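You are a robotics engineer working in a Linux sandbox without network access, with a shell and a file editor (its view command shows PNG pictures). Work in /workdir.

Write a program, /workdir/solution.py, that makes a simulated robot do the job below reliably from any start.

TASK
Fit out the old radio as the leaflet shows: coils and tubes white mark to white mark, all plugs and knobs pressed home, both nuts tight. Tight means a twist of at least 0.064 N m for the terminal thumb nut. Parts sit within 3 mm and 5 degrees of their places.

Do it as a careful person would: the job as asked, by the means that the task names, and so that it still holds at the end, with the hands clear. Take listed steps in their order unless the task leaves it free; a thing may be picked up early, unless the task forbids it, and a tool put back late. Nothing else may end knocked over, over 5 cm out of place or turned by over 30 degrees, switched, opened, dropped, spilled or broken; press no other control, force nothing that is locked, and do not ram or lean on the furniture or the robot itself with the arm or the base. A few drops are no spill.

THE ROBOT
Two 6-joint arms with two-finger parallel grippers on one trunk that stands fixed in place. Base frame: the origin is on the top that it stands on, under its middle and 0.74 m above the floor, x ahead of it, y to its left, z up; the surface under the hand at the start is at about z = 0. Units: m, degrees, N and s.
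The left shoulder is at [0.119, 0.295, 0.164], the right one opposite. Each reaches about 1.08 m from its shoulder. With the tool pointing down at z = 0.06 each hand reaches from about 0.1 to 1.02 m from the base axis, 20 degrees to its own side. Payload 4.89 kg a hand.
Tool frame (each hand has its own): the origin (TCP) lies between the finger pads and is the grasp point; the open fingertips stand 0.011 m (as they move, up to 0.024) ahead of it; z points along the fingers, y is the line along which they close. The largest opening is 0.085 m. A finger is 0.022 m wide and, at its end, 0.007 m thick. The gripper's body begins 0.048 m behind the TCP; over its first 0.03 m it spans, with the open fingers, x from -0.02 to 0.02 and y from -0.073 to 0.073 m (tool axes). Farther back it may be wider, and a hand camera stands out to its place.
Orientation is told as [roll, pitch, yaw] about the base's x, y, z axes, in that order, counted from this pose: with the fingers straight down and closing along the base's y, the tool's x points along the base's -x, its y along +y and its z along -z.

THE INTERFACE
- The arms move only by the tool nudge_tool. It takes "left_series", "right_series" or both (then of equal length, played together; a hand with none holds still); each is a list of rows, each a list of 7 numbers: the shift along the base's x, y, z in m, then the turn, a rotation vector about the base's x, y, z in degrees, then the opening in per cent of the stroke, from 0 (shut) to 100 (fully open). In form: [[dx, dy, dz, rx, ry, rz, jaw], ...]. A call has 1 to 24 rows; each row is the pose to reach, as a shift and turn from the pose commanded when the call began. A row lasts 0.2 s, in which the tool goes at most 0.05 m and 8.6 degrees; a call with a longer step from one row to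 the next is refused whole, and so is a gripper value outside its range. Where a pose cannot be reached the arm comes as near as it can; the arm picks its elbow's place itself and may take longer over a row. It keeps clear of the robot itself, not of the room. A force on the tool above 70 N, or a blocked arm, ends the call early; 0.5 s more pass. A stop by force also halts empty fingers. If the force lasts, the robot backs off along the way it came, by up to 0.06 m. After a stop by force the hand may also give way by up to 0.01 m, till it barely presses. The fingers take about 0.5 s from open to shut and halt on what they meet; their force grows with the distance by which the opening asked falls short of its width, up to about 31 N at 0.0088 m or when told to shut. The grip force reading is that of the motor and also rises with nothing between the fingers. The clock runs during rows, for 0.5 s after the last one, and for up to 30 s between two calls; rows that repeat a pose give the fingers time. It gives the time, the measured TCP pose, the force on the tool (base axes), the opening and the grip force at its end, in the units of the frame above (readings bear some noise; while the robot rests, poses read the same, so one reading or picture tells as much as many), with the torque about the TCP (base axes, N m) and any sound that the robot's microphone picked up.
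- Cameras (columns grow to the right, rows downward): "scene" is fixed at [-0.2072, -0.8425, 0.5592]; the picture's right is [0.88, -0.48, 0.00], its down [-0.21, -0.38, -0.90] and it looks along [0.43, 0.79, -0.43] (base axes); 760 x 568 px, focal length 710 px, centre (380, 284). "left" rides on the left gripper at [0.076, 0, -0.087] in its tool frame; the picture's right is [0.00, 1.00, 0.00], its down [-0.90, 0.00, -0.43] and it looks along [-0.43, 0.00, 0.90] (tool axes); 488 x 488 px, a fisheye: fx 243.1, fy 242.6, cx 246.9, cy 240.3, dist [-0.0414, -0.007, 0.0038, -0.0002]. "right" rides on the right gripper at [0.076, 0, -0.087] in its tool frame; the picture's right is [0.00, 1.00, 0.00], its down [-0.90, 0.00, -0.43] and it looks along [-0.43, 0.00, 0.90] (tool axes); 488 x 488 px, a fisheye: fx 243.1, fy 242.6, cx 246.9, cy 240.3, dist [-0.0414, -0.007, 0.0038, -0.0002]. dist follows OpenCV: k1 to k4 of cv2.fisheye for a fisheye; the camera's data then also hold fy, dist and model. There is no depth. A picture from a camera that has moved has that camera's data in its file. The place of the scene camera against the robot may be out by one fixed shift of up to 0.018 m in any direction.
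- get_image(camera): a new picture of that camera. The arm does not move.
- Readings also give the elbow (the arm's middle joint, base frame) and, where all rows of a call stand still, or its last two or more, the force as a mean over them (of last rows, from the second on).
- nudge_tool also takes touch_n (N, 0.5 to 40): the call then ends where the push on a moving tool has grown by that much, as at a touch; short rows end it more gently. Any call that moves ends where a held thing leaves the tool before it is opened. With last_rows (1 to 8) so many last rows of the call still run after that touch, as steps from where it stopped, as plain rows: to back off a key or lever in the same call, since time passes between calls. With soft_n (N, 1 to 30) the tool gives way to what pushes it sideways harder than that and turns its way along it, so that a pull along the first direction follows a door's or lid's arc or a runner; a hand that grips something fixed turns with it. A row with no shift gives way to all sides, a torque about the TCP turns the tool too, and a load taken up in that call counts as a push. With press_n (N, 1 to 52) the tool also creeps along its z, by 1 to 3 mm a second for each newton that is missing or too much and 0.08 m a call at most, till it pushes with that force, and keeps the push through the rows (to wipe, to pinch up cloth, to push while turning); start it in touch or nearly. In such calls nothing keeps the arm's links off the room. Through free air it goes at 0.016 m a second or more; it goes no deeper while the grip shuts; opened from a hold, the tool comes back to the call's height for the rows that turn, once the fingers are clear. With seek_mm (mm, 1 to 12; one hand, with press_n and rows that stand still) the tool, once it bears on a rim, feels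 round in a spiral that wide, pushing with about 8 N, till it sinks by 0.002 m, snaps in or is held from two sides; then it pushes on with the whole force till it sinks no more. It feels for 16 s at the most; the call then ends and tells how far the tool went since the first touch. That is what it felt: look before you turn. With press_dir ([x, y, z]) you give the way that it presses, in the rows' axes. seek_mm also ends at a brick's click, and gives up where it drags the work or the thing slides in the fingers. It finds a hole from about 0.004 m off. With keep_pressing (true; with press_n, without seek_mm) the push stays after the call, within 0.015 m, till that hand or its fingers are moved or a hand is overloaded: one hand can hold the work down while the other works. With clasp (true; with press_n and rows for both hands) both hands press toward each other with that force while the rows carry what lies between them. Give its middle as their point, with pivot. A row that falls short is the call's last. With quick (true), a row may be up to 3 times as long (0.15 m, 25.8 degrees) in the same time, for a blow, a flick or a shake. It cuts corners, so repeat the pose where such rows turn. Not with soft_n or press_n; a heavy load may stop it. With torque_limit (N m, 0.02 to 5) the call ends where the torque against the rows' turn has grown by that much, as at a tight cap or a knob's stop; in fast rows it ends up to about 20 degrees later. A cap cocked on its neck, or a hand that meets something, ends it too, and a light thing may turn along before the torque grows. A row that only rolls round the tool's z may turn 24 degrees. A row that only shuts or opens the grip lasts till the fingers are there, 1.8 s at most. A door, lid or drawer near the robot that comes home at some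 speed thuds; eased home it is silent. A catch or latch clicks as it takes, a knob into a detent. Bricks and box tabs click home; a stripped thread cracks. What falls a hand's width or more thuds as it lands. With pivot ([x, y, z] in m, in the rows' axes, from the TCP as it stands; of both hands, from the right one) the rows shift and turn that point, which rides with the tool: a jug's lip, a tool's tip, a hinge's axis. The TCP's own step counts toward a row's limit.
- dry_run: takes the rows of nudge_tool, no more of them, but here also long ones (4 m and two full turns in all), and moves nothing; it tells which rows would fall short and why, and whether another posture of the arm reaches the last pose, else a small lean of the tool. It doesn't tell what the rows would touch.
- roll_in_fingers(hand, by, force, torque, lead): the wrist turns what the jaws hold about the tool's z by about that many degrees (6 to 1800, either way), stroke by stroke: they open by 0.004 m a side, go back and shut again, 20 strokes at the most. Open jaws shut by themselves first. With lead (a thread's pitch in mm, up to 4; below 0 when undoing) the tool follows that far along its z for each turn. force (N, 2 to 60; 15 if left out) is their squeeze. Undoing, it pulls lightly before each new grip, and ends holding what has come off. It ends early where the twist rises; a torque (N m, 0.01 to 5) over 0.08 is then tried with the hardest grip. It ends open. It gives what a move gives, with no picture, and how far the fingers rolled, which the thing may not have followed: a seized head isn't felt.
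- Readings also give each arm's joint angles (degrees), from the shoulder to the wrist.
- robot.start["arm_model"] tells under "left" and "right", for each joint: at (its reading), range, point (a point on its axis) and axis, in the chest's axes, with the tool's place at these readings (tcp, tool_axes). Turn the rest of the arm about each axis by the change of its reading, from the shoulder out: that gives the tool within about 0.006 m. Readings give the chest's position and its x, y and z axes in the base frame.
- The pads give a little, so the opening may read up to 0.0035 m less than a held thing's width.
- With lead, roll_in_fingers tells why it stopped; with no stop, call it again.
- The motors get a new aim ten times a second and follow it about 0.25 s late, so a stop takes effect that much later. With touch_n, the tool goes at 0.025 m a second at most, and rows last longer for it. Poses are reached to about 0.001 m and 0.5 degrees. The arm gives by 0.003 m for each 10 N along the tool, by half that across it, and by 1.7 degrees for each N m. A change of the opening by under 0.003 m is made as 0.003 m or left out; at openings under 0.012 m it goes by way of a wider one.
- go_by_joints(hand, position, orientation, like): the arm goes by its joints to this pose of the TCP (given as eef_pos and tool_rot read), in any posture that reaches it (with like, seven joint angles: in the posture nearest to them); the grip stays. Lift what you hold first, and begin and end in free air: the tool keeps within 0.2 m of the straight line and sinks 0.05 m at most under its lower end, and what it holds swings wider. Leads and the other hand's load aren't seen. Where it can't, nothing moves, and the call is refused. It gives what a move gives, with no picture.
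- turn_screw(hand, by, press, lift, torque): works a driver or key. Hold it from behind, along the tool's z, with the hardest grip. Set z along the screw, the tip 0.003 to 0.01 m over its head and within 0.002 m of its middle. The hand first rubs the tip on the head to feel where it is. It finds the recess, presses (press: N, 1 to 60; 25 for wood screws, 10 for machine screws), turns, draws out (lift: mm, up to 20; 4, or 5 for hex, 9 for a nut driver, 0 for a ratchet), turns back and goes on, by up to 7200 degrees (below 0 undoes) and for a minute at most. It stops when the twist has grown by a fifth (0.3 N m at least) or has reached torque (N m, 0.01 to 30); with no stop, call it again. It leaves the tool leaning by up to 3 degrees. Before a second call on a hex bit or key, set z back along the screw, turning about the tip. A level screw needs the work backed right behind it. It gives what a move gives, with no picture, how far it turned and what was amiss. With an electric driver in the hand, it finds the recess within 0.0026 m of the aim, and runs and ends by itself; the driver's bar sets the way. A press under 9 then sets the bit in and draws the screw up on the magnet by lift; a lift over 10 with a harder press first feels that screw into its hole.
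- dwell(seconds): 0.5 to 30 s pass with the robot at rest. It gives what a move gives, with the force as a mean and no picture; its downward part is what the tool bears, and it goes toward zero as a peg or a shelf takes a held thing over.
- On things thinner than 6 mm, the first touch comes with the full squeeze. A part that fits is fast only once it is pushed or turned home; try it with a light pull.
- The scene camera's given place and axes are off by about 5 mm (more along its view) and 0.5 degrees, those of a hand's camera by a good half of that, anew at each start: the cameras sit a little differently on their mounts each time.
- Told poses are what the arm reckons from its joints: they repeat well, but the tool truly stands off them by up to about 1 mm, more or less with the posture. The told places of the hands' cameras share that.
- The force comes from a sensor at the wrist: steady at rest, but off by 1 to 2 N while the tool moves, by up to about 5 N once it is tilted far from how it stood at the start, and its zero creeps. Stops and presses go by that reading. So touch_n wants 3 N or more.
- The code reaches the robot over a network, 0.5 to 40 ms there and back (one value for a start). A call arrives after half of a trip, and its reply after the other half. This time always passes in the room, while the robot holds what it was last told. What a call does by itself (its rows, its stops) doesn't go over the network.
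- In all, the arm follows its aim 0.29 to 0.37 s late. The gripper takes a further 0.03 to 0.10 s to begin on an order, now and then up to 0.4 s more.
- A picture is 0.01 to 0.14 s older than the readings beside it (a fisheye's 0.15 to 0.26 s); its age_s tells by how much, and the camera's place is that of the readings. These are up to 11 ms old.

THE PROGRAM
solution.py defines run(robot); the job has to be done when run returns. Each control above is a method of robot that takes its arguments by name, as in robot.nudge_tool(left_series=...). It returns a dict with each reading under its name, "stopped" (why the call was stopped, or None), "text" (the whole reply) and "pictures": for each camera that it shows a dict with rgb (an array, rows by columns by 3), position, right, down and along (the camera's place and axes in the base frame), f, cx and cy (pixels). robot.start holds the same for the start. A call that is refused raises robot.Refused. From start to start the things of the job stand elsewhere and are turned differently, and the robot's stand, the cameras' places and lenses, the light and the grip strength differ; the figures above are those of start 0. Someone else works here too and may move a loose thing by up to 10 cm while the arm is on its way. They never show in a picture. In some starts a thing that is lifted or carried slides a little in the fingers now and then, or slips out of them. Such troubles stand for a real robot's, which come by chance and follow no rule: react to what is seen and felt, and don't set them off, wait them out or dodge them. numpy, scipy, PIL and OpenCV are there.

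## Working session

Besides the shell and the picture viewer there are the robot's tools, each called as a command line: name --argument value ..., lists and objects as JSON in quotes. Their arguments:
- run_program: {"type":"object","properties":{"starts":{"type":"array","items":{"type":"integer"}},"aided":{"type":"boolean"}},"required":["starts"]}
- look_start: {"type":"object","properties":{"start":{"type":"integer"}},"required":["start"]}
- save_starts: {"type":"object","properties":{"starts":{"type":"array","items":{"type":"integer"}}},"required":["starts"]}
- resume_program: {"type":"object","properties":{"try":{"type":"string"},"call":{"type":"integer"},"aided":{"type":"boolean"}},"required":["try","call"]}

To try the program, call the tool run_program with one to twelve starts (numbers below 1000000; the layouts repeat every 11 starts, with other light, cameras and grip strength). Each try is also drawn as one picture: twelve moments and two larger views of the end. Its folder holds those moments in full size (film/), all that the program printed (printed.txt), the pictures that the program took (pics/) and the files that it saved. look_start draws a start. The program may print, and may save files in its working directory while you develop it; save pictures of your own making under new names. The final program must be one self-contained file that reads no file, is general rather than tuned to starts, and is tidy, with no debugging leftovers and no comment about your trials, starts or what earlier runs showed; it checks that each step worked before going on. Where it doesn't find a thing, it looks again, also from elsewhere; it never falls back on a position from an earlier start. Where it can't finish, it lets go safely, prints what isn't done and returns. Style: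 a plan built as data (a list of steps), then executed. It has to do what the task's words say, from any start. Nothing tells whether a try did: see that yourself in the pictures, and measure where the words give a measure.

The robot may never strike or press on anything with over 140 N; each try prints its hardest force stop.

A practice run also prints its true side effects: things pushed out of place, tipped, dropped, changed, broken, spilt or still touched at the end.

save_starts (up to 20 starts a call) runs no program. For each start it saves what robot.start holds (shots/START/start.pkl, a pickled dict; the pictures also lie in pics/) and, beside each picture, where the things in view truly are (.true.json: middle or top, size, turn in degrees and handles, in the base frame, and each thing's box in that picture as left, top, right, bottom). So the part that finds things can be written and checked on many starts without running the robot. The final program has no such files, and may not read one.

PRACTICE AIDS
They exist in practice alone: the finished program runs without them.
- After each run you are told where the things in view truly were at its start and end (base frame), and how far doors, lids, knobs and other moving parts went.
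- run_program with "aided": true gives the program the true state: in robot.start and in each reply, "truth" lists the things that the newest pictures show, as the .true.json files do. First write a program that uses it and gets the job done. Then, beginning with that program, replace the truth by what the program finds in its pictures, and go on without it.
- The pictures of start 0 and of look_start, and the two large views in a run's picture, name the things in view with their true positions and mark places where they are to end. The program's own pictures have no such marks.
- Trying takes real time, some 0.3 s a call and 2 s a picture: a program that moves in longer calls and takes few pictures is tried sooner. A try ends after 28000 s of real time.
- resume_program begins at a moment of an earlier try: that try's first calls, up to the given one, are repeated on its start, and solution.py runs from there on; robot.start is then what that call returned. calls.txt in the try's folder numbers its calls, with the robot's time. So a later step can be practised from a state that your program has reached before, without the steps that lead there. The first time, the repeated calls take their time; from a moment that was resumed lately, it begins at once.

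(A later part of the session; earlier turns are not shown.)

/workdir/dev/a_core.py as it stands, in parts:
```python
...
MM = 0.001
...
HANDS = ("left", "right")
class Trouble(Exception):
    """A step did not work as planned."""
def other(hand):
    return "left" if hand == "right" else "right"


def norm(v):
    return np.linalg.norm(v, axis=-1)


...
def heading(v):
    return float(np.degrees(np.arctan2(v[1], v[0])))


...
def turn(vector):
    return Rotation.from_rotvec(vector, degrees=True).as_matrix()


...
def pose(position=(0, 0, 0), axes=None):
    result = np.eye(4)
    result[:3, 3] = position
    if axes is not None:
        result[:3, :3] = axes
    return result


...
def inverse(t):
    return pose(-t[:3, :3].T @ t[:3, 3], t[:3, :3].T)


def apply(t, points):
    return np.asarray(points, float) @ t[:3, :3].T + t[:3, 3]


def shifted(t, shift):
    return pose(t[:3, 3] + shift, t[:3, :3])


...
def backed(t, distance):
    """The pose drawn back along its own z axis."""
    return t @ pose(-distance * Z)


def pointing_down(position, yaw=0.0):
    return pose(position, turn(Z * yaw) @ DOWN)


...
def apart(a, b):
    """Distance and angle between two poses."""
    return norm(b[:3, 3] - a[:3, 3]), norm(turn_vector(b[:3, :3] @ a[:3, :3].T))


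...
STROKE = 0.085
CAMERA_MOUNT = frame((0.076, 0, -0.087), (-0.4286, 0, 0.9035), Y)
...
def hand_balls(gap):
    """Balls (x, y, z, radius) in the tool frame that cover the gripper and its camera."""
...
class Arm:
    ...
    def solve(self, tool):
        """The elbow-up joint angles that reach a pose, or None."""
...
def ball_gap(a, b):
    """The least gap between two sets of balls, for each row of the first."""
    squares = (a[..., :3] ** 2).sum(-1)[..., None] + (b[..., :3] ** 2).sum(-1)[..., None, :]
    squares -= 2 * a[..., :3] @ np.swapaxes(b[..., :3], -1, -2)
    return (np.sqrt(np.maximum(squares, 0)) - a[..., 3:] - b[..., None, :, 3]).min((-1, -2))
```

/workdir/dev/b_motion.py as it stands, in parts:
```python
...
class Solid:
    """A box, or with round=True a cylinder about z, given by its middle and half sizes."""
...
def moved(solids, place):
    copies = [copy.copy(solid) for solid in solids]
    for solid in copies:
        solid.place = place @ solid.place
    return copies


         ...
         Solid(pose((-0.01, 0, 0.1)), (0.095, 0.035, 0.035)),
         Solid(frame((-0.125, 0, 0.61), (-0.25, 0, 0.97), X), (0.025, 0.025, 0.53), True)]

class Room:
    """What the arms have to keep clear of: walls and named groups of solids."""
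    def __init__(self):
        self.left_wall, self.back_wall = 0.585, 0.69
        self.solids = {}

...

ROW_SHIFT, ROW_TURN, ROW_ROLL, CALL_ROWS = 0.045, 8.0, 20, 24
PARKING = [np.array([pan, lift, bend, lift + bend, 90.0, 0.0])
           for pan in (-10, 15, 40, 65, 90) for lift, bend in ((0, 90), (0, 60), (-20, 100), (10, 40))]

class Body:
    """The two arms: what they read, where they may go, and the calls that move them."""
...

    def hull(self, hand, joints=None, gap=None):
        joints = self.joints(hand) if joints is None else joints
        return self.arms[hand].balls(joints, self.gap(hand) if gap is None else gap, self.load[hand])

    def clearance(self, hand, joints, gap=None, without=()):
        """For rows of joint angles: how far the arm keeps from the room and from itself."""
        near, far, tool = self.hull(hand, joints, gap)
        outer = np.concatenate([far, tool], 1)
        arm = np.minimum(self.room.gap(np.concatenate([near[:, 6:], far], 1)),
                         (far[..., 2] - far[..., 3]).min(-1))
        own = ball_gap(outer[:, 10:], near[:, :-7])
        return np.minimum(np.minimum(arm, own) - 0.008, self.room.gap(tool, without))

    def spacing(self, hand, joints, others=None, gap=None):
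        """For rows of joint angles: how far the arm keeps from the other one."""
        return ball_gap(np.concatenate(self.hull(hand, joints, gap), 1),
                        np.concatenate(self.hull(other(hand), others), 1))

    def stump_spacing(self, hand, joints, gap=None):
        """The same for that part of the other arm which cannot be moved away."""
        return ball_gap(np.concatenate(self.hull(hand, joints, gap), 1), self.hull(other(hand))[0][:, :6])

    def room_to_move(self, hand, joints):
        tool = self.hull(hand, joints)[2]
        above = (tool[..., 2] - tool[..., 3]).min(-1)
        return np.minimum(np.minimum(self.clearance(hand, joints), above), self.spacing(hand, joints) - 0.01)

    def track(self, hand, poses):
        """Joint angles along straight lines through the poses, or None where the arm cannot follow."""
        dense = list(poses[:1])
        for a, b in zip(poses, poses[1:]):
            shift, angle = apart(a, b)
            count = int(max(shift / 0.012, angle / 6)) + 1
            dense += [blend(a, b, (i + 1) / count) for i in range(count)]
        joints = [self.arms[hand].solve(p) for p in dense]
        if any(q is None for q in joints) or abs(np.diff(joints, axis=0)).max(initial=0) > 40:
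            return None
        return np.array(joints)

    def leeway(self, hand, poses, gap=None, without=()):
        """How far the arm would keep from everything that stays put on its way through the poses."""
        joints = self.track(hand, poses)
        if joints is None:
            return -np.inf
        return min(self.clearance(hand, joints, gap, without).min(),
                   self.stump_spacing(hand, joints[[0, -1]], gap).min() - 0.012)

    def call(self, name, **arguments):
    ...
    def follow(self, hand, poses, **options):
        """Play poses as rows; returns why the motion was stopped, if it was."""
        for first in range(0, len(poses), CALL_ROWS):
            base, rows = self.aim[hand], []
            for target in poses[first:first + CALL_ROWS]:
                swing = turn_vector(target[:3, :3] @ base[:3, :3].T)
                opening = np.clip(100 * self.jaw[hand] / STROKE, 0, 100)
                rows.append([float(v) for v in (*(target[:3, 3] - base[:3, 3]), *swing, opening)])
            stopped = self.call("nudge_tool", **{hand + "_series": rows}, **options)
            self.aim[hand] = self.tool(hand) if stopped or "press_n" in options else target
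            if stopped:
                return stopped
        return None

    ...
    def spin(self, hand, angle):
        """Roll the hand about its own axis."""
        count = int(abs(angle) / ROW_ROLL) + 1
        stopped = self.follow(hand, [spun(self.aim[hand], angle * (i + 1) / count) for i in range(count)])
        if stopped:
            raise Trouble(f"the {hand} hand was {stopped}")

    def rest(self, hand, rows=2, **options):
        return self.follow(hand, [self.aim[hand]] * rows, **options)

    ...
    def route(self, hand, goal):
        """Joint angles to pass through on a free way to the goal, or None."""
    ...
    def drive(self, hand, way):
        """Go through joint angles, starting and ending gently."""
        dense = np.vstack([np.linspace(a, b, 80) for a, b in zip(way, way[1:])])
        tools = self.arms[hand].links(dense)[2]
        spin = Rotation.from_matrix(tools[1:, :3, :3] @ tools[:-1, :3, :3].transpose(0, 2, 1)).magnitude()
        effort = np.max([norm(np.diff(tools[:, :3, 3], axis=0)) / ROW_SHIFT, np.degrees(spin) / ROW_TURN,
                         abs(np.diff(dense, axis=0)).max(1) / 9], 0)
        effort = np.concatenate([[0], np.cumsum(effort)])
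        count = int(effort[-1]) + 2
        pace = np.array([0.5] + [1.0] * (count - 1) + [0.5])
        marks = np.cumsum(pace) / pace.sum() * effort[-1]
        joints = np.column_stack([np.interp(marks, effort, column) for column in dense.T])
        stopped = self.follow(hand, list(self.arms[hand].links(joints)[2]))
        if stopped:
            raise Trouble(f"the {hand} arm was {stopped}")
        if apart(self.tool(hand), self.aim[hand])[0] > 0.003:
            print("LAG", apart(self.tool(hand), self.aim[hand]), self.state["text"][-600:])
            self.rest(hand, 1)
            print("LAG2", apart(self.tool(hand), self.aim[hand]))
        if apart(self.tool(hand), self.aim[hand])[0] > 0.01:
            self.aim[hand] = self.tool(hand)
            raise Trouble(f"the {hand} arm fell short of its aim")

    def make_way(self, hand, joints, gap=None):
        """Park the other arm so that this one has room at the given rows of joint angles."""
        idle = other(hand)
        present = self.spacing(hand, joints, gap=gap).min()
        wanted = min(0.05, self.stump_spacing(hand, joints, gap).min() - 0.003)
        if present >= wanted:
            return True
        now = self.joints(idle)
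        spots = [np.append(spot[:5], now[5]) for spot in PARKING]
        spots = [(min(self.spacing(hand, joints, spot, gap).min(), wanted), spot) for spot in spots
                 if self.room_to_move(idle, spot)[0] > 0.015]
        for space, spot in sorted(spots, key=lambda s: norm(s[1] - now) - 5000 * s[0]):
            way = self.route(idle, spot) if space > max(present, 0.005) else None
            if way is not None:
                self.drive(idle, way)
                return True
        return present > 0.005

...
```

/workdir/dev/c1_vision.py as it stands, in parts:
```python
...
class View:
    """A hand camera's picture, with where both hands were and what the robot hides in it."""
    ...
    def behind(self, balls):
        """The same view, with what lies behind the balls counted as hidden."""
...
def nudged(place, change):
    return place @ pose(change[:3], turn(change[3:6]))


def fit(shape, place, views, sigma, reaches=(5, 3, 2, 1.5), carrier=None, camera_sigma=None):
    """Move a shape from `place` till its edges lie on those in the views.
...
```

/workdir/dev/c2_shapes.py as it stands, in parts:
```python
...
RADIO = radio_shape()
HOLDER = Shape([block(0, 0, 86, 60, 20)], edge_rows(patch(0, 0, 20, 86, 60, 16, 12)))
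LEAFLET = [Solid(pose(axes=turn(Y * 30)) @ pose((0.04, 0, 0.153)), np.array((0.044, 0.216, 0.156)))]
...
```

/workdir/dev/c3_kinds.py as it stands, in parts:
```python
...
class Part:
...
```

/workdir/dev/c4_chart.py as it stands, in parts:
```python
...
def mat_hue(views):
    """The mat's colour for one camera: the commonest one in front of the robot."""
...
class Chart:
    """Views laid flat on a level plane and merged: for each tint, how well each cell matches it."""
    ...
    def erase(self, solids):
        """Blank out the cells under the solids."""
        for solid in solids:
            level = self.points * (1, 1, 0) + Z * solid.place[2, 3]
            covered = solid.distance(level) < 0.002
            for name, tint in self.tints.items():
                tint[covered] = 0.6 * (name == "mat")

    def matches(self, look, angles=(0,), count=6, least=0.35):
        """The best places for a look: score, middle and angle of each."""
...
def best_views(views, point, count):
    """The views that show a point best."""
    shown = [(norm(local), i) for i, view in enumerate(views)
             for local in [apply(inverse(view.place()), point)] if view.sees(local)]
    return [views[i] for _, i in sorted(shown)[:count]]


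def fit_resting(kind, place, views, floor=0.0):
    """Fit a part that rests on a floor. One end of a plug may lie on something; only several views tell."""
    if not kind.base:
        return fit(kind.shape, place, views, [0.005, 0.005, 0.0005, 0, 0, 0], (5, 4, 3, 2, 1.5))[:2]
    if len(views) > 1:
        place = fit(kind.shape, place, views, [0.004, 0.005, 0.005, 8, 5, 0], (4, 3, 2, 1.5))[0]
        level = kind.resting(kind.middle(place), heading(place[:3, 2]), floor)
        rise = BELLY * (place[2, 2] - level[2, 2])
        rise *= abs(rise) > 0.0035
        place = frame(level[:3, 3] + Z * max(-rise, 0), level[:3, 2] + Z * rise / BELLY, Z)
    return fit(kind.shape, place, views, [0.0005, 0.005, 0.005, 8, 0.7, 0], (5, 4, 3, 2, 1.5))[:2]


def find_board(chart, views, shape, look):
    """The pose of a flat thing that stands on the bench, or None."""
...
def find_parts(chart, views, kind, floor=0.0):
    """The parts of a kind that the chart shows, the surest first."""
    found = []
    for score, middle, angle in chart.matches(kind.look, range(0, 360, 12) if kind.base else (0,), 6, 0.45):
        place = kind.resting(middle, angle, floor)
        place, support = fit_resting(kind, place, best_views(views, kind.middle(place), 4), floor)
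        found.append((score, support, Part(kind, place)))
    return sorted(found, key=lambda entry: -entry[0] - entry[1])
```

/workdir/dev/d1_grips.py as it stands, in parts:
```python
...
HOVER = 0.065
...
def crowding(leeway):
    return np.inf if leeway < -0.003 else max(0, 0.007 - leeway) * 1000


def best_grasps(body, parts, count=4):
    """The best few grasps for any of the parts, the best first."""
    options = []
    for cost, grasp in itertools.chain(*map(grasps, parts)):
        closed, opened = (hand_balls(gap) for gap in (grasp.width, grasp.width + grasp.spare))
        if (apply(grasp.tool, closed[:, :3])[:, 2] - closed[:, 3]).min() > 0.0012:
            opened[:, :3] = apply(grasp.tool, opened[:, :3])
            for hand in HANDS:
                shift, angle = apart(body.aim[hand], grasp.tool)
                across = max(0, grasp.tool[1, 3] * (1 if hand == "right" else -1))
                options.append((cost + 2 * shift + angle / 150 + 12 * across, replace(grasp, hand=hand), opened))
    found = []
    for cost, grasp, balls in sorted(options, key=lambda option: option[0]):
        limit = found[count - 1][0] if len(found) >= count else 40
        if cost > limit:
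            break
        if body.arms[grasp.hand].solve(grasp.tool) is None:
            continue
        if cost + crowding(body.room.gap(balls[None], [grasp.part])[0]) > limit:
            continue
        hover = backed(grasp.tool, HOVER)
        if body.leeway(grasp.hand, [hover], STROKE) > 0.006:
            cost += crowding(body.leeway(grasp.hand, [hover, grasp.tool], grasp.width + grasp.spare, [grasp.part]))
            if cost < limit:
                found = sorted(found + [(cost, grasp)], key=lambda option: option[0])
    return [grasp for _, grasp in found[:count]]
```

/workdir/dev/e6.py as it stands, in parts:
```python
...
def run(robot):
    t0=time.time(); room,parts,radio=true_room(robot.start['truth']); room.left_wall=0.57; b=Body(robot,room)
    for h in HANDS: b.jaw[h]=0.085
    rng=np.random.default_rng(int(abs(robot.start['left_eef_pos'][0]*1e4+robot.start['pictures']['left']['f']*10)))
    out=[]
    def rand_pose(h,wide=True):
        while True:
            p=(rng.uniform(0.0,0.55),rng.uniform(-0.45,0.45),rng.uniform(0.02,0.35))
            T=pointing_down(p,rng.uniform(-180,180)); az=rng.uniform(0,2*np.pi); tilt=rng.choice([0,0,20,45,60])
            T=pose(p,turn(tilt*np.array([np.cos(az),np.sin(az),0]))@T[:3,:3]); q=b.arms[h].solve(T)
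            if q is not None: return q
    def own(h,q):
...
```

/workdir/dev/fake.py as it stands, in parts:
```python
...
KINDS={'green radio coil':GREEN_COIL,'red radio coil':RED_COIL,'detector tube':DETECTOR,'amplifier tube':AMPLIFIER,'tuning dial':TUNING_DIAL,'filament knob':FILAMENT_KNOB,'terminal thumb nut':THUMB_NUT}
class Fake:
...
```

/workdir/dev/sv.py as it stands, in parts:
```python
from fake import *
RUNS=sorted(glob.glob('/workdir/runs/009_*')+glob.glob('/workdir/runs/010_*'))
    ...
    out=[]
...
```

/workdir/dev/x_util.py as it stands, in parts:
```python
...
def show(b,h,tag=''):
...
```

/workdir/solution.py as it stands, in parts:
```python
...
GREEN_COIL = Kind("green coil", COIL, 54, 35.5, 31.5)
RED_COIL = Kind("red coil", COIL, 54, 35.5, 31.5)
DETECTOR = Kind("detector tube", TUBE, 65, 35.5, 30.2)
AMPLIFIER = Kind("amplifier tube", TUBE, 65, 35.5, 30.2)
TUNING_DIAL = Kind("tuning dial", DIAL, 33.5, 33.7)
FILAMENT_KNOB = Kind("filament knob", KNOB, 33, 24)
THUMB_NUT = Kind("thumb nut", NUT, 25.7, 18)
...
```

```bash
cd /workdir/dev; python3 - <<'E'
s=open('b_motion.py').read()
def rep(a,b):
    global s
    assert s.count(a)==1,(a,s.count(a)); s=s.replace(a,b)
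rep("X), (0.025, 0.025, 0.53), True)]","X), (0.04, 0.04, 0.53), True)]")
rep("self.left_wall, self.back_wall = 0.585, 0.69\n        self.solids = {}","self.left_wall, self.back_wall = 0.575, 0.66\n        self.solids = {}")
rep(s[s.index("    def hull(self, hand"):s.index("    def track(self")],'''    def hull(self, hand, joints=None, gap=None):
        joints = self.joints(hand) if joints is None else joints
        gap = max(self.gap(hand), self.jaw[hand]) if gap is None else gap
        return self.arms[hand].balls(joints, gap, self.load[hand])

    def bare_hull(self):
        """Balls over both arms as they stand, without their loads."""
        return np.vstack([np.concatenate(self.arms[hand].balls(self.joints(hand), self.gap(hand)), 1)[0]
                          for hand in HANDS])

    def clearance(self, hand, joints, gap=None, without=()):
        """For rows of joint angles: how far the arm keeps from the room, itself and the other shoulder."""
        near, far, tool = self.hull(hand, joints, gap)
        arm = np.minimum(self.room.gap(np.concatenate([near[:, 6:], far], 1)),
                         (far[..., 2] - far[..., 3]).min(-1))
        outer = np.concatenate([far[:, 10:], self.arms[hand].balls(joints, STROKE)[2]], 1)
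        own = np.minimum(ball_gap(outer, near[:, :-7]), ball_gap(outer, self.hull(other(hand))[0][:, :6]))
        return np.minimum(np.minimum(arm - 0.008, own - SELF_MARGIN), self.room.gap(tool, without))

    def spacing(self, hand, joints, others=None, gap=None):
        """For rows of joint angles: how far the arm keeps from the other one."""
        return ball_gap(np.concatenate(self.hull(hand, joints, gap), 1),
                        np.concatenate(self.hull(other(hand), others), 1))

    def room_to_move(self, hand, joints):
        tool = self.hull(hand, joints)[2]
        above = (tool[..., 2] - tool[..., 3]).min(-1)
        return np.minimum(np.minimum(self.clearance(hand, joints), above), self.spacing(hand, joints) - SELF_MARGIN)

''')
rep('''        joints = self.track(hand, poses)
        if joints is None:
            return -np.inf
        return min(self.clearance(hand, joints, gap, without).min(),
                   self.stump_spacing(hand, joints[[0, -1]], gap).min() - 0.012)
''','''        joints = self.track(hand, poses)
        return -np.inf if joints is None else self.clearance(hand, joints, gap, without).min()
''')
rep("ROW_SHIFT, ROW_TURN, ROW_ROLL, CALL_ROWS = 0.045, 8.0, 20, 24\n","ROW_SHIFT, ROW_TURN, ROW_ROLL, CALL_ROWS = 0.045, 8.0, 20, 24\nSELF_MARGIN = 0.02  # the robot stops by itself when its links come about this near each other\n")
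rep('''            self.aim[hand] = self.tool(hand) if stopped or "press_n" in options else target
            if stopped:
                return stopped
''','''            short = f"{hand} hand out of reach" in self.state["text"]
            self.aim[hand] = self.tool(hand) if stopped or short or "press_n" in options else target
            if short and norm(self.tool(hand)[:3, 3] - target[:3, 3]) > 0.002 and not stopped:
                raise Trouble(f"the {hand} hand fell short of its aim")
            if stopped:
                return stopped
''')
rep(s[s.index("        if apart(self.tool(hand), self.aim[hand])[0] > 0.003:"):s.index("    def make_way")],"\n")
rep(s[s.index("    def make_way"):],'''    def make_way(self, hand, joints):
        """Park the other arm so that this one has room at the given rows of joint angles."""
        idle = other(hand)
        present, now = self.spacing(hand, joints).min(), self.joints(idle)
        if present > 0.06:
            return
        spots = [np.append(spot[:5], now[5]) for spot in PARKING]
        spots = [(min(self.spacing(hand, joints, spot).min(), 0.07), spot) for spot in spots
                 if self.room_to_move(idle, spot)[0] > 0.015]
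        for space, spot in sorted(spots, key=lambda s: norm(s[1] - now) - 5000 * s[0]):
            way = self.route(idle, spot) if space > present + 0.003 else None
            if way is not None:
                self.drive(idle, way)
                return

    def travel(self, hand, target, then=(), alone=True):
        """A planned move through free air.

        With `alone`, the other arm first makes way for it and for the poses that are to follow.
        """
        needed = self.track(hand, [target, *then])
        if needed is None or self.clearance(hand, needed[0])[0] < -0.003:
            raise Trouble(f"the {hand} hand cannot reach {target[:3, 3].round(3)}")
        straight = np.linspace(self.joints(hand), needed[0], 15)
        for keep_free in (needed, np.vstack([straight, needed])):
            if alone:
                self.make_way(hand, keep_free)
            way = self.route(hand, needed[0]) if self.spacing(hand, needed).min() > 0.015 * alone else None
            if way is not None:
                return self.drive(hand, way)
        raise Trouble(f"the {hand} arm finds no free way to {target[:3, 3].round(3)}")
''')
open('b_motion.py','w').write(s)

s=open('d1_grips.py').read()
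rep(s[s.index("def best_grasps"):],'''def best_grasp(body, parts, failed=()):
    """The best grasp for any of the parts, or None; grasps like those that failed count as worse."""
    options = []
    for cost, grasp in itertools.chain(*map(grasps, parts)):
        closed, opened = (hand_balls(gap) for gap in (grasp.width, grasp.width + grasp.spare))
        if (apply(grasp.tool, closed[:, :3])[:, 2] - closed[:, 3]).min() > 0.0012:
            opened[:, :3] = apply(grasp.tool, opened[:, :3])
            for hand in HANDS:
                shift, angle = apart(body.aim[hand], grasp.tool)
                across = max(0, grasp.tool[1, 3] * (1 if hand == "right" else -1))
                alike = [apart(miss.tool, grasp.tool) for miss in failed if miss.hand == hand]
                alike = sum(max(0, 10 - off / 0.008 - swing / 6) for off, swing in alike)
                options.append((cost + 2 * shift + angle / 150 + 12 * across + alike,
                                replace(grasp, hand=hand), opened))
    best, limit = None, 50
    for cost, grasp, balls in sorted(options, key=lambda option: option[0]):
        if cost > limit:
            break
        if body.arms[grasp.hand].solve(grasp.tool) is None:
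            continue
        if cost + crowding(body.room.gap(balls[None], [grasp.part])[0]) < limit:
            cost += crowding(body.leeway(grasp.hand, [backed(grasp.tool, HOVER), grasp.tool],
                                         grasp.width + grasp.spare, [grasp.part]))
            if cost < limit:
                best, limit = grasp, cost
    return best
''')
open('d1_grips.py','w').write(s)
E
cat > d2_scene.py <<'E'


# ---------------------------------------------------------------------------------------------
# What is where
# ---------------------------------------------------------------------------------------------

BENCH = (-0.04, -0.68), (0.72, 0.72)
SURVEY = [(x, y * side) for side in (1, -1) for x, y in ((0.42, 0.38), (0.24, 0.36), (0.14, 0.15), (0.38, 0.10))]
SECOND_LOOK = [(x, y) for y in (0.45, 0.22, 0, -0.22, -0.5) for x in (0.47, 0.22)]
SURE = 1.15  # colour score plus edge support from which a part counts as found


class Scene:
    """The things on the bench, as the hand cameras show them."""

    def __init__(self, body):
        self.body, self.room = body, body.room
        self.mounts, self.mats = dict.fromkeys(HANDS, CAMERA_MOUNT), {}
        self.radio = self.holder = None
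        self.loose, self.fitted, self.leaflet_foot = [], [], []
        self.room.solids["leaflet"] = [s for y in (-0.2, 0.2) for s in moved(LEAFLET, pose((0.44, y, 0)))]
        self.room.solids["other work"] = [Solid(pose((0.3, -0.85, 0)), np.array((0.4, 0.22, 0.06)))]

    def view(self, hand, picture):
        return View(picture, hand, {h: self.body.tool(h) for h in HANDS}, self.body.bare_hull(), self.mounts)

    def look(self, hand):
        self.body.rest(hand, 1)
        return self.view(hand, self.body.robot.get_image(camera=hand)["pictures"][hand])

    def past_fitted(self, view):
        """The view without what the fitted parts and the loads in the hands hide."""
        balls = [part.kind.balls(part.place) for part in self.fitted]
        balls += [np.column_stack([apply(view.tools[hand], load[:, :3]), load[:, 3]])
                  for hand, load in self.body.load.items() if load is not None]
        return view.behind(np.vstack(balls)) if balls else view

    def watch(self, spots, yaw=0.0):
        """Views from high above those of the spots that a hand can get over."""
        views = []
        for x, y in spots:
            near = "left" if y > 0 else "right"
            for hand, swing in itertools.product((near, other(near)), (0, -45, 45, -90, 90, 180)):
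                tool = pointing_down((x, y, 0.285), yaw + swing * np.sign(y or 1))
                tool = shifted(tool, -CAMERA_MOUNT[0, 3] * tool[:3, 0])
                if self.body.load[hand] is None and self.body.leeway(hand, [tool], STROKE) > 0.008:
                    try:
                        self.body.jaw[hand] = STROKE
                        self.body.travel(hand, tool)
                    except Trouble:
                        continue
                    views.append(self.past_fitted(self.look(hand)))
                    break
        return views

    def chart(self, views, height, bounds=BENCH, boards=True):
        """A chart of the views from which everything that is already known has been blanked out."""
        chart = Chart(views, self.mats, height, *bounds)
        chart.erase(self.leaflet_foot)
        for name in ("radio", "holder") if boards else ():
            chart.erase(self.room.solids.get(name, [])[:1])
        return chart

    def find_left_wall(self, views):
        self.mats["left"] = mat_hue(views)
        chart = Chart(views, self.mats, 0, (0.2, 0.3), (0.55, 0.8))
        mat = np.flatnonzero(chart.tints["mat"].sum(0) > 0.5 * np.maximum(chart.seen.sum(0), 40))
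        if len(mat):
            self.room.left_wall = chart.points[0, mat[-1], 1] + 0.04

    def find_fixtures(self, views):
        """Find the leaflet, the radio and the tube holder, as far as they are not known yet."""
        if not self.leaflet_foot:
            for _, middle, angle in self.chart(views, 0.002).matches(LEAFLET_LOOK, range(-6, 7), 1, 0.65):
                place = pose((*middle, 0), turn(Z * angle))
                self.room.solids["leaflet"], self.room.back_wall = moved(LEAFLET, place), middle[0] + 0.21
                self.leaflet_foot = [Solid(place @ pose((0.15, 0, 0)), np.array((0.15, 0.22, 0.01)))]
        if self.radio is None:
            self.set_radio(find_board(self.chart(views, 0.022), views, RADIO, RADIO_LOOK))
        if self.holder is None:
            self.holder = find_board(self.chart(views, 0.02), views, HOLDER, HOLDER_LOOK)
            self.room.solids["holder"] = [] if self.holder is None else moved(HOLDER.bodies, self.holder)

    def set_radio(self, place):
        if place is not None and self.radio is not None:
            for part in self.fitted:
                self.put(part, place @ inverse(self.radio) @ part.place)
        if place is not None:
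            self.radio, self.room.solids["radio"] = place, moved(RADIO.bodies, place)

    def put(self, part, place):
        part.place = place
        self.room.solids[part] = moved(part.kind.shape.bodies, place)

    def forget(self, part):
        self.room.solids.pop(part, None)
        self.loose = [known for known in self.loose if known is not part]

    def missing(self, wanted):
        kinds = list(wanted)
        for part in self.loose:
            if part.kind in kinds:
                kinds.remove(part.kind)
        return kinds

    def find_loose(self, views, wanted):
        """Add those of the wanted parts that are not known yet and that the views show."""
        if not self.missing(wanted):
            return
        charts = {True: self.chart(views, 0.018), False: self.chart(views, 0.005)}
        blanked = []
        for kind in dict.fromkeys(self.missing(wanted)):
            for part in self.loose:
                for chart in charts.values() if part not in blanked else ():
                    chart.erase([Solid(pose(b[:3]), np.full(3, b[3] + 0.002), True) for b in part.kind.balls(part.place)])
            blanked = list(self.loose)
            for merit, part in find_parts(charts[bool(kind.base)], views, kind):
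                crowded = any(known.kind is kind and norm(known.middle - part.middle) < 0.8 * kind.width * MM
                              for known in self.loose)
                if merit > SURE and kind in self.missing(wanted) and not crowded:
                    self.loose.append(part)
                    self.put(part, part.place)

    def calibrate(self, hand, views):
        """Learn how the hand's camera sits on its mount by turning it above the radio."""
        for height, yaw in itertools.product((0.14, 0.19), sorted(range(-180, 180, 15), key=abs)):
            tools = [pointing_down((*self.radio[:2, 3], height), yaw + swing) for swing in (-90, 0, 90)]
            if self.body.leeway(hand, tools, STROKE) > 0.015:
                break
        self.body.travel(hand, tools[0], tools[1:])
        close = [self.look(hand)]
        for _ in tools[1:]:
            self.body.spin(hand, -90)
            close.append(self.look(hand))
        far = best_views([view for view in views if view.hand == hand], self.radio[:3, 3], 3)
        place, support, change = fit(RADIO, self.radio, close + far, [0.004, 0.004, 0.0003, 0.1, 0.1, 1],
                                     (7, 5, 4, 3, 2, 1.5, 1.5), camera_sigma=[0.004] * 3 + [0.6] * 3)
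        if support < 0.4:
            raise Trouble("the radio is not where it was seen")
        self.mounts[hand] = nudged(self.mounts[hand], change)
        self.set_radio(place)

    def survey(self, wanted):
        """Look over the whole bench, calibrate the cameras and find everything."""
        views = [self.view(hand, self.body.robot.start["pictures"][hand]) for hand in HANDS]
        views += self.watch(SURVEY[:2])
        self.find_left_wall([view for view in views if view.hand == "left"])
        for spots, yaw in ((SURVEY[2:], 0), (SECOND_LOOK, 90)):
            if self.radio is None or self.holder is None or not self.leaflet_foot:
                views += self.watch(spots, yaw)
                self.mats = {hand: mat_hue([view for view in views if view.hand == hand]) for hand in HANDS}
                self.find_fixtures(views)
        if self.radio is None:
            raise Trouble("the radio was not found")
        for hand in reversed(HANDS):
            self.calibrate(hand, views)
        self.find_loose(views, wanted)
        if self.missing(wanted):
            self.search(wanted)

    def search(self, wanted, near=None):
        """Look again for the wanted parts that are not known: near a spot first, then everywhere."""
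        if near is not None:
            x, y = np.clip(near[0], 0.16, 0.47), np.clip(near[1], -0.52, 0.42)
            self.find_loose(self.watch([(x, y - 0.05), (x + 0.02, y + 0.05)]), wanted)
        views = []
        for spots, yaw in ((SURVEY, 0), (SECOND_LOOK, 90)):
            if self.missing(wanted):
                views += self.watch(spots, yaw)
                for part in self.loose:
                    self.forget(part)
                self.find_loose(views, wanted)

    def confirm(self, part, view):
        """Check a part in a close view and correct its place; false if it is no longer there."""
        kind, view = part.kind, self.past_fitted(view)
        floor = 0.0 if kind.base else part.place[2, 3]
        place, support = fit_resting(kind, part.place, [view], floor)
        middle = kind.middle(place)
        chart = Chart([view], self.mats, middle[2] if kind.base else floor + 0.005, middle[:2] - 0.08, middle[:2] + 0.08)
        score = max([score for score, at, _ in chart.matches(kind.look, [heading(place[:3, 2])])
                     if norm(at - middle[:2]) < 0.02], default=0)
        there = support > 0.3 and score > 0.55
        if there:
            self.put(part, place)
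        return there

    def refit_radio(self, view):
        """Correct the radio's place in a close view; false if it is no longer there."""
        place, support, _ = fit(RADIO, self.radio, [self.past_fitted(view)],
                                [0.003, 0.003, 0.0007, 0.1, 0.1, 0.4], (5, 3, 2, 1.5, 1.5))
        if support > 0.3:
            self.set_radio(place)
        return support > 0.3
E
python3 - <<'E'
s=open('/workdir/dev/c4_chart.py').read()
s=s.replace("found.append((score, support, Part(kind, place)))\n    return sorted(found, key=lambda entry: -entry[0] - entry[1])","found.append((score + support, Part(kind, place)))\n    return sorted(found, key=lambda entry: -entry[0])")
s=s.replace('"""The parts of a kind that the chart shows, the surest first."""','"""What may be parts of a kind, each with its merit, the surest first."""')
s=s.replace("[0.0005, 0.005, 0.005, 8, 0.7, 0], (5, 4, 3, 2, 1.5))","[0.0005, 0.005, 0.005, 8, 0.7, 0], (6, 4, 3, 2, 1.5))")
open('/workdir/dev/c4_chart.py','w').write(s)
E
cat > t5.py <<'E'
from sv import *
CAL=pickle.load(open('CAL.pkl','rb')); KN={k.name:k for k in KINDS.values()}
WANT=[GREEN_COIL,RED_COIL,DETECTOR]+[AMPLIFIER]*3+[TUNING_DIAL]*2+[FILAMENT_KNOB]+[THUMB_NUT]*2
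OUT={}
for run,(m,R,mats) in CAL.items():
    n=int(run[-2:])%11; b=Body(Fake(n),Room()); sc=Scene(b); sc.mounts=m; vs=views(run,'s',m); t0=time.time()
    sc.find_left_wall([v for v in vs if v.hand=='left'][:3]); sc.mats=mats; sc.find_fixtures(vs); sc.find_loose(vs,WANT)
    line=f'{run[-2:]} {time.time()-t0:.0f}s wall {sc.room.left_wall:.3f} miss {[k.name for k in sc.missing(WANT)]} tilt {[round(np.degrees(p.place[2,2])) for p in sc.loose if p.kind.base]}'
    OUT[n]=dict(wall=(sc.room.left_wall,sc.room.back_wall),leaflet=sc.room.solids['leaflet'][0].place,radio=sc.radio,holder=sc.holder,loose=[(p.kind.name,p.place) for p in sc.loose])
    for v in views(run,'hov',m):
        kind=KN[v.D['kind']]; exp=kind.middle(v.D['part']); p=min((p for p in sc.loose if p.kind is kind),key=lambda p:norm(p.middle-exp)); old=p.place
        su=fit_resting(kind,old,[v])[1]; ok=sc.confirm(p,v); line+=f' |{kind.name[:3]} {"" if ok else "NO "}{su:.2f} {norm(p.middle-kind.middle(old))*1000:.1f}'
    print(line)
pickle.dump(OUT,open('SC.pkl','wb'))
E
python3 t5.py
```

```text
11 13s wall 0.626 miss [] tilt [2, 2, 2, 2, 2, 2] |gre 0.63 1.1 |red 0.66 0.5 |amp 0.63 0.9 |det 0.54 0.9 |amp 0.49 0.8 |amp 0.58 1.8 |fil 0.60 0.6 |thu 0.83 0.3 |tun 0.53 1.7
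12 13s wall 0.626 miss [] tilt [2, 2, 2, 2, 2, 2] |gre 0.46 0.6 |red 0.72 0.7 |amp 0.49 1.3 |amp 0.59 0.3 |amp 0.49 0.6 |det 0.49 0.8 |thu NO 0.00 0.0 |thu 0.80 0.6 |tun 0.43 1.2
13 14s wall 0.676 miss [] tilt [2, 2, 2, 2, 2, 2] |gre 0.72 0.6 |red 0.68 0.6 |amp 0.59 0.3 |det 0.63 0.4 |amp 0.59 1.7 |fil 0.62 0.3 |tun 0.40 0.9 |tun 0.53 0.8
14 14s wall 0.626 miss [] tilt [2, 2, 2, 2, 2, 2] |red 0.75 0.4 |gre 0.65 0.6 |amp 0.53 0.9 |amp 0.57 0.5 |amp 0.58 0.8 |det 0.62 0.7 |tun 0.39 0.9 |fil 0.69 0.8
15 13s wall 0.726 miss [] tilt [2, 2, 2, 2, 2, 2] |gre 0.60 1.2 |det 0.58 0.5 |amp 0.57 0.6 |amp 0.53 0.8 |amp 0.45 0.7 |fil 0.63 0.0 |tun 0.36 1.7 |thu 0.81 0.6
17 13s wall 0.726 miss [] tilt [2, 2, 2, 2, 2, 2] |gre NO 0.71 0.0 |red 0.72 0.4 |amp 0.57 0.6 |amp 0.66 0.5 |amp 0.65 0.6 |det 0.65 0.3 |thu 0.74 0.3 |fil 0.73 0.8 |tun 0.65 0.8
18 13s wall 0.624 miss [] tilt [2, 2, 2, 2, -6, 2] |gre 0.70 0.8 |red 0.77 0.5 |amp 0.61 0.7 |amp 0.66 0.6 |amp 0.57 0.1 |det 0.48 0.7 |fil 0.53 0.6 |tun 0.58 0.8 |thu 0.68 0.1
19 13s wall 0.626 miss [] tilt [2, 2, -7, 2, 2, 2] |red 0.66 0.8 |gre 0.76 0.5 |amp 0.55 0.8 |amp 0.59 0.8 |det 0.69 0.9 |amp 0.61 0.7 |tun 0.59 1.0 |thu 0.76 0.5 |fil 0.68 1.6
20 13s wall 0.626 miss [] tilt [2, 2, 2, 2, 2, 2] |red 0.70 0.3 |gre 0.63 0.8 |det 0.63 0.6 |amp 0.53 1.4 |amp 0.54 1.0 |amp 0.68 0.5 |thu 0.80 0.6 |fil NO 0.77 0.0 |thu 0.78 0.5
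21 13s wall 0.626 miss [] tilt [2, 2, 2, 2, 2, 2] |red 0.71 0.4 |gre 0.59 0.7 |amp 0.43 0.2 |amp 0.53 0.9 |amp 0.55 0.6 |det 0.52 1.1 |fil 0.68 0.8 |thu 0.72 0.5 |tun 0.60 0.3
```

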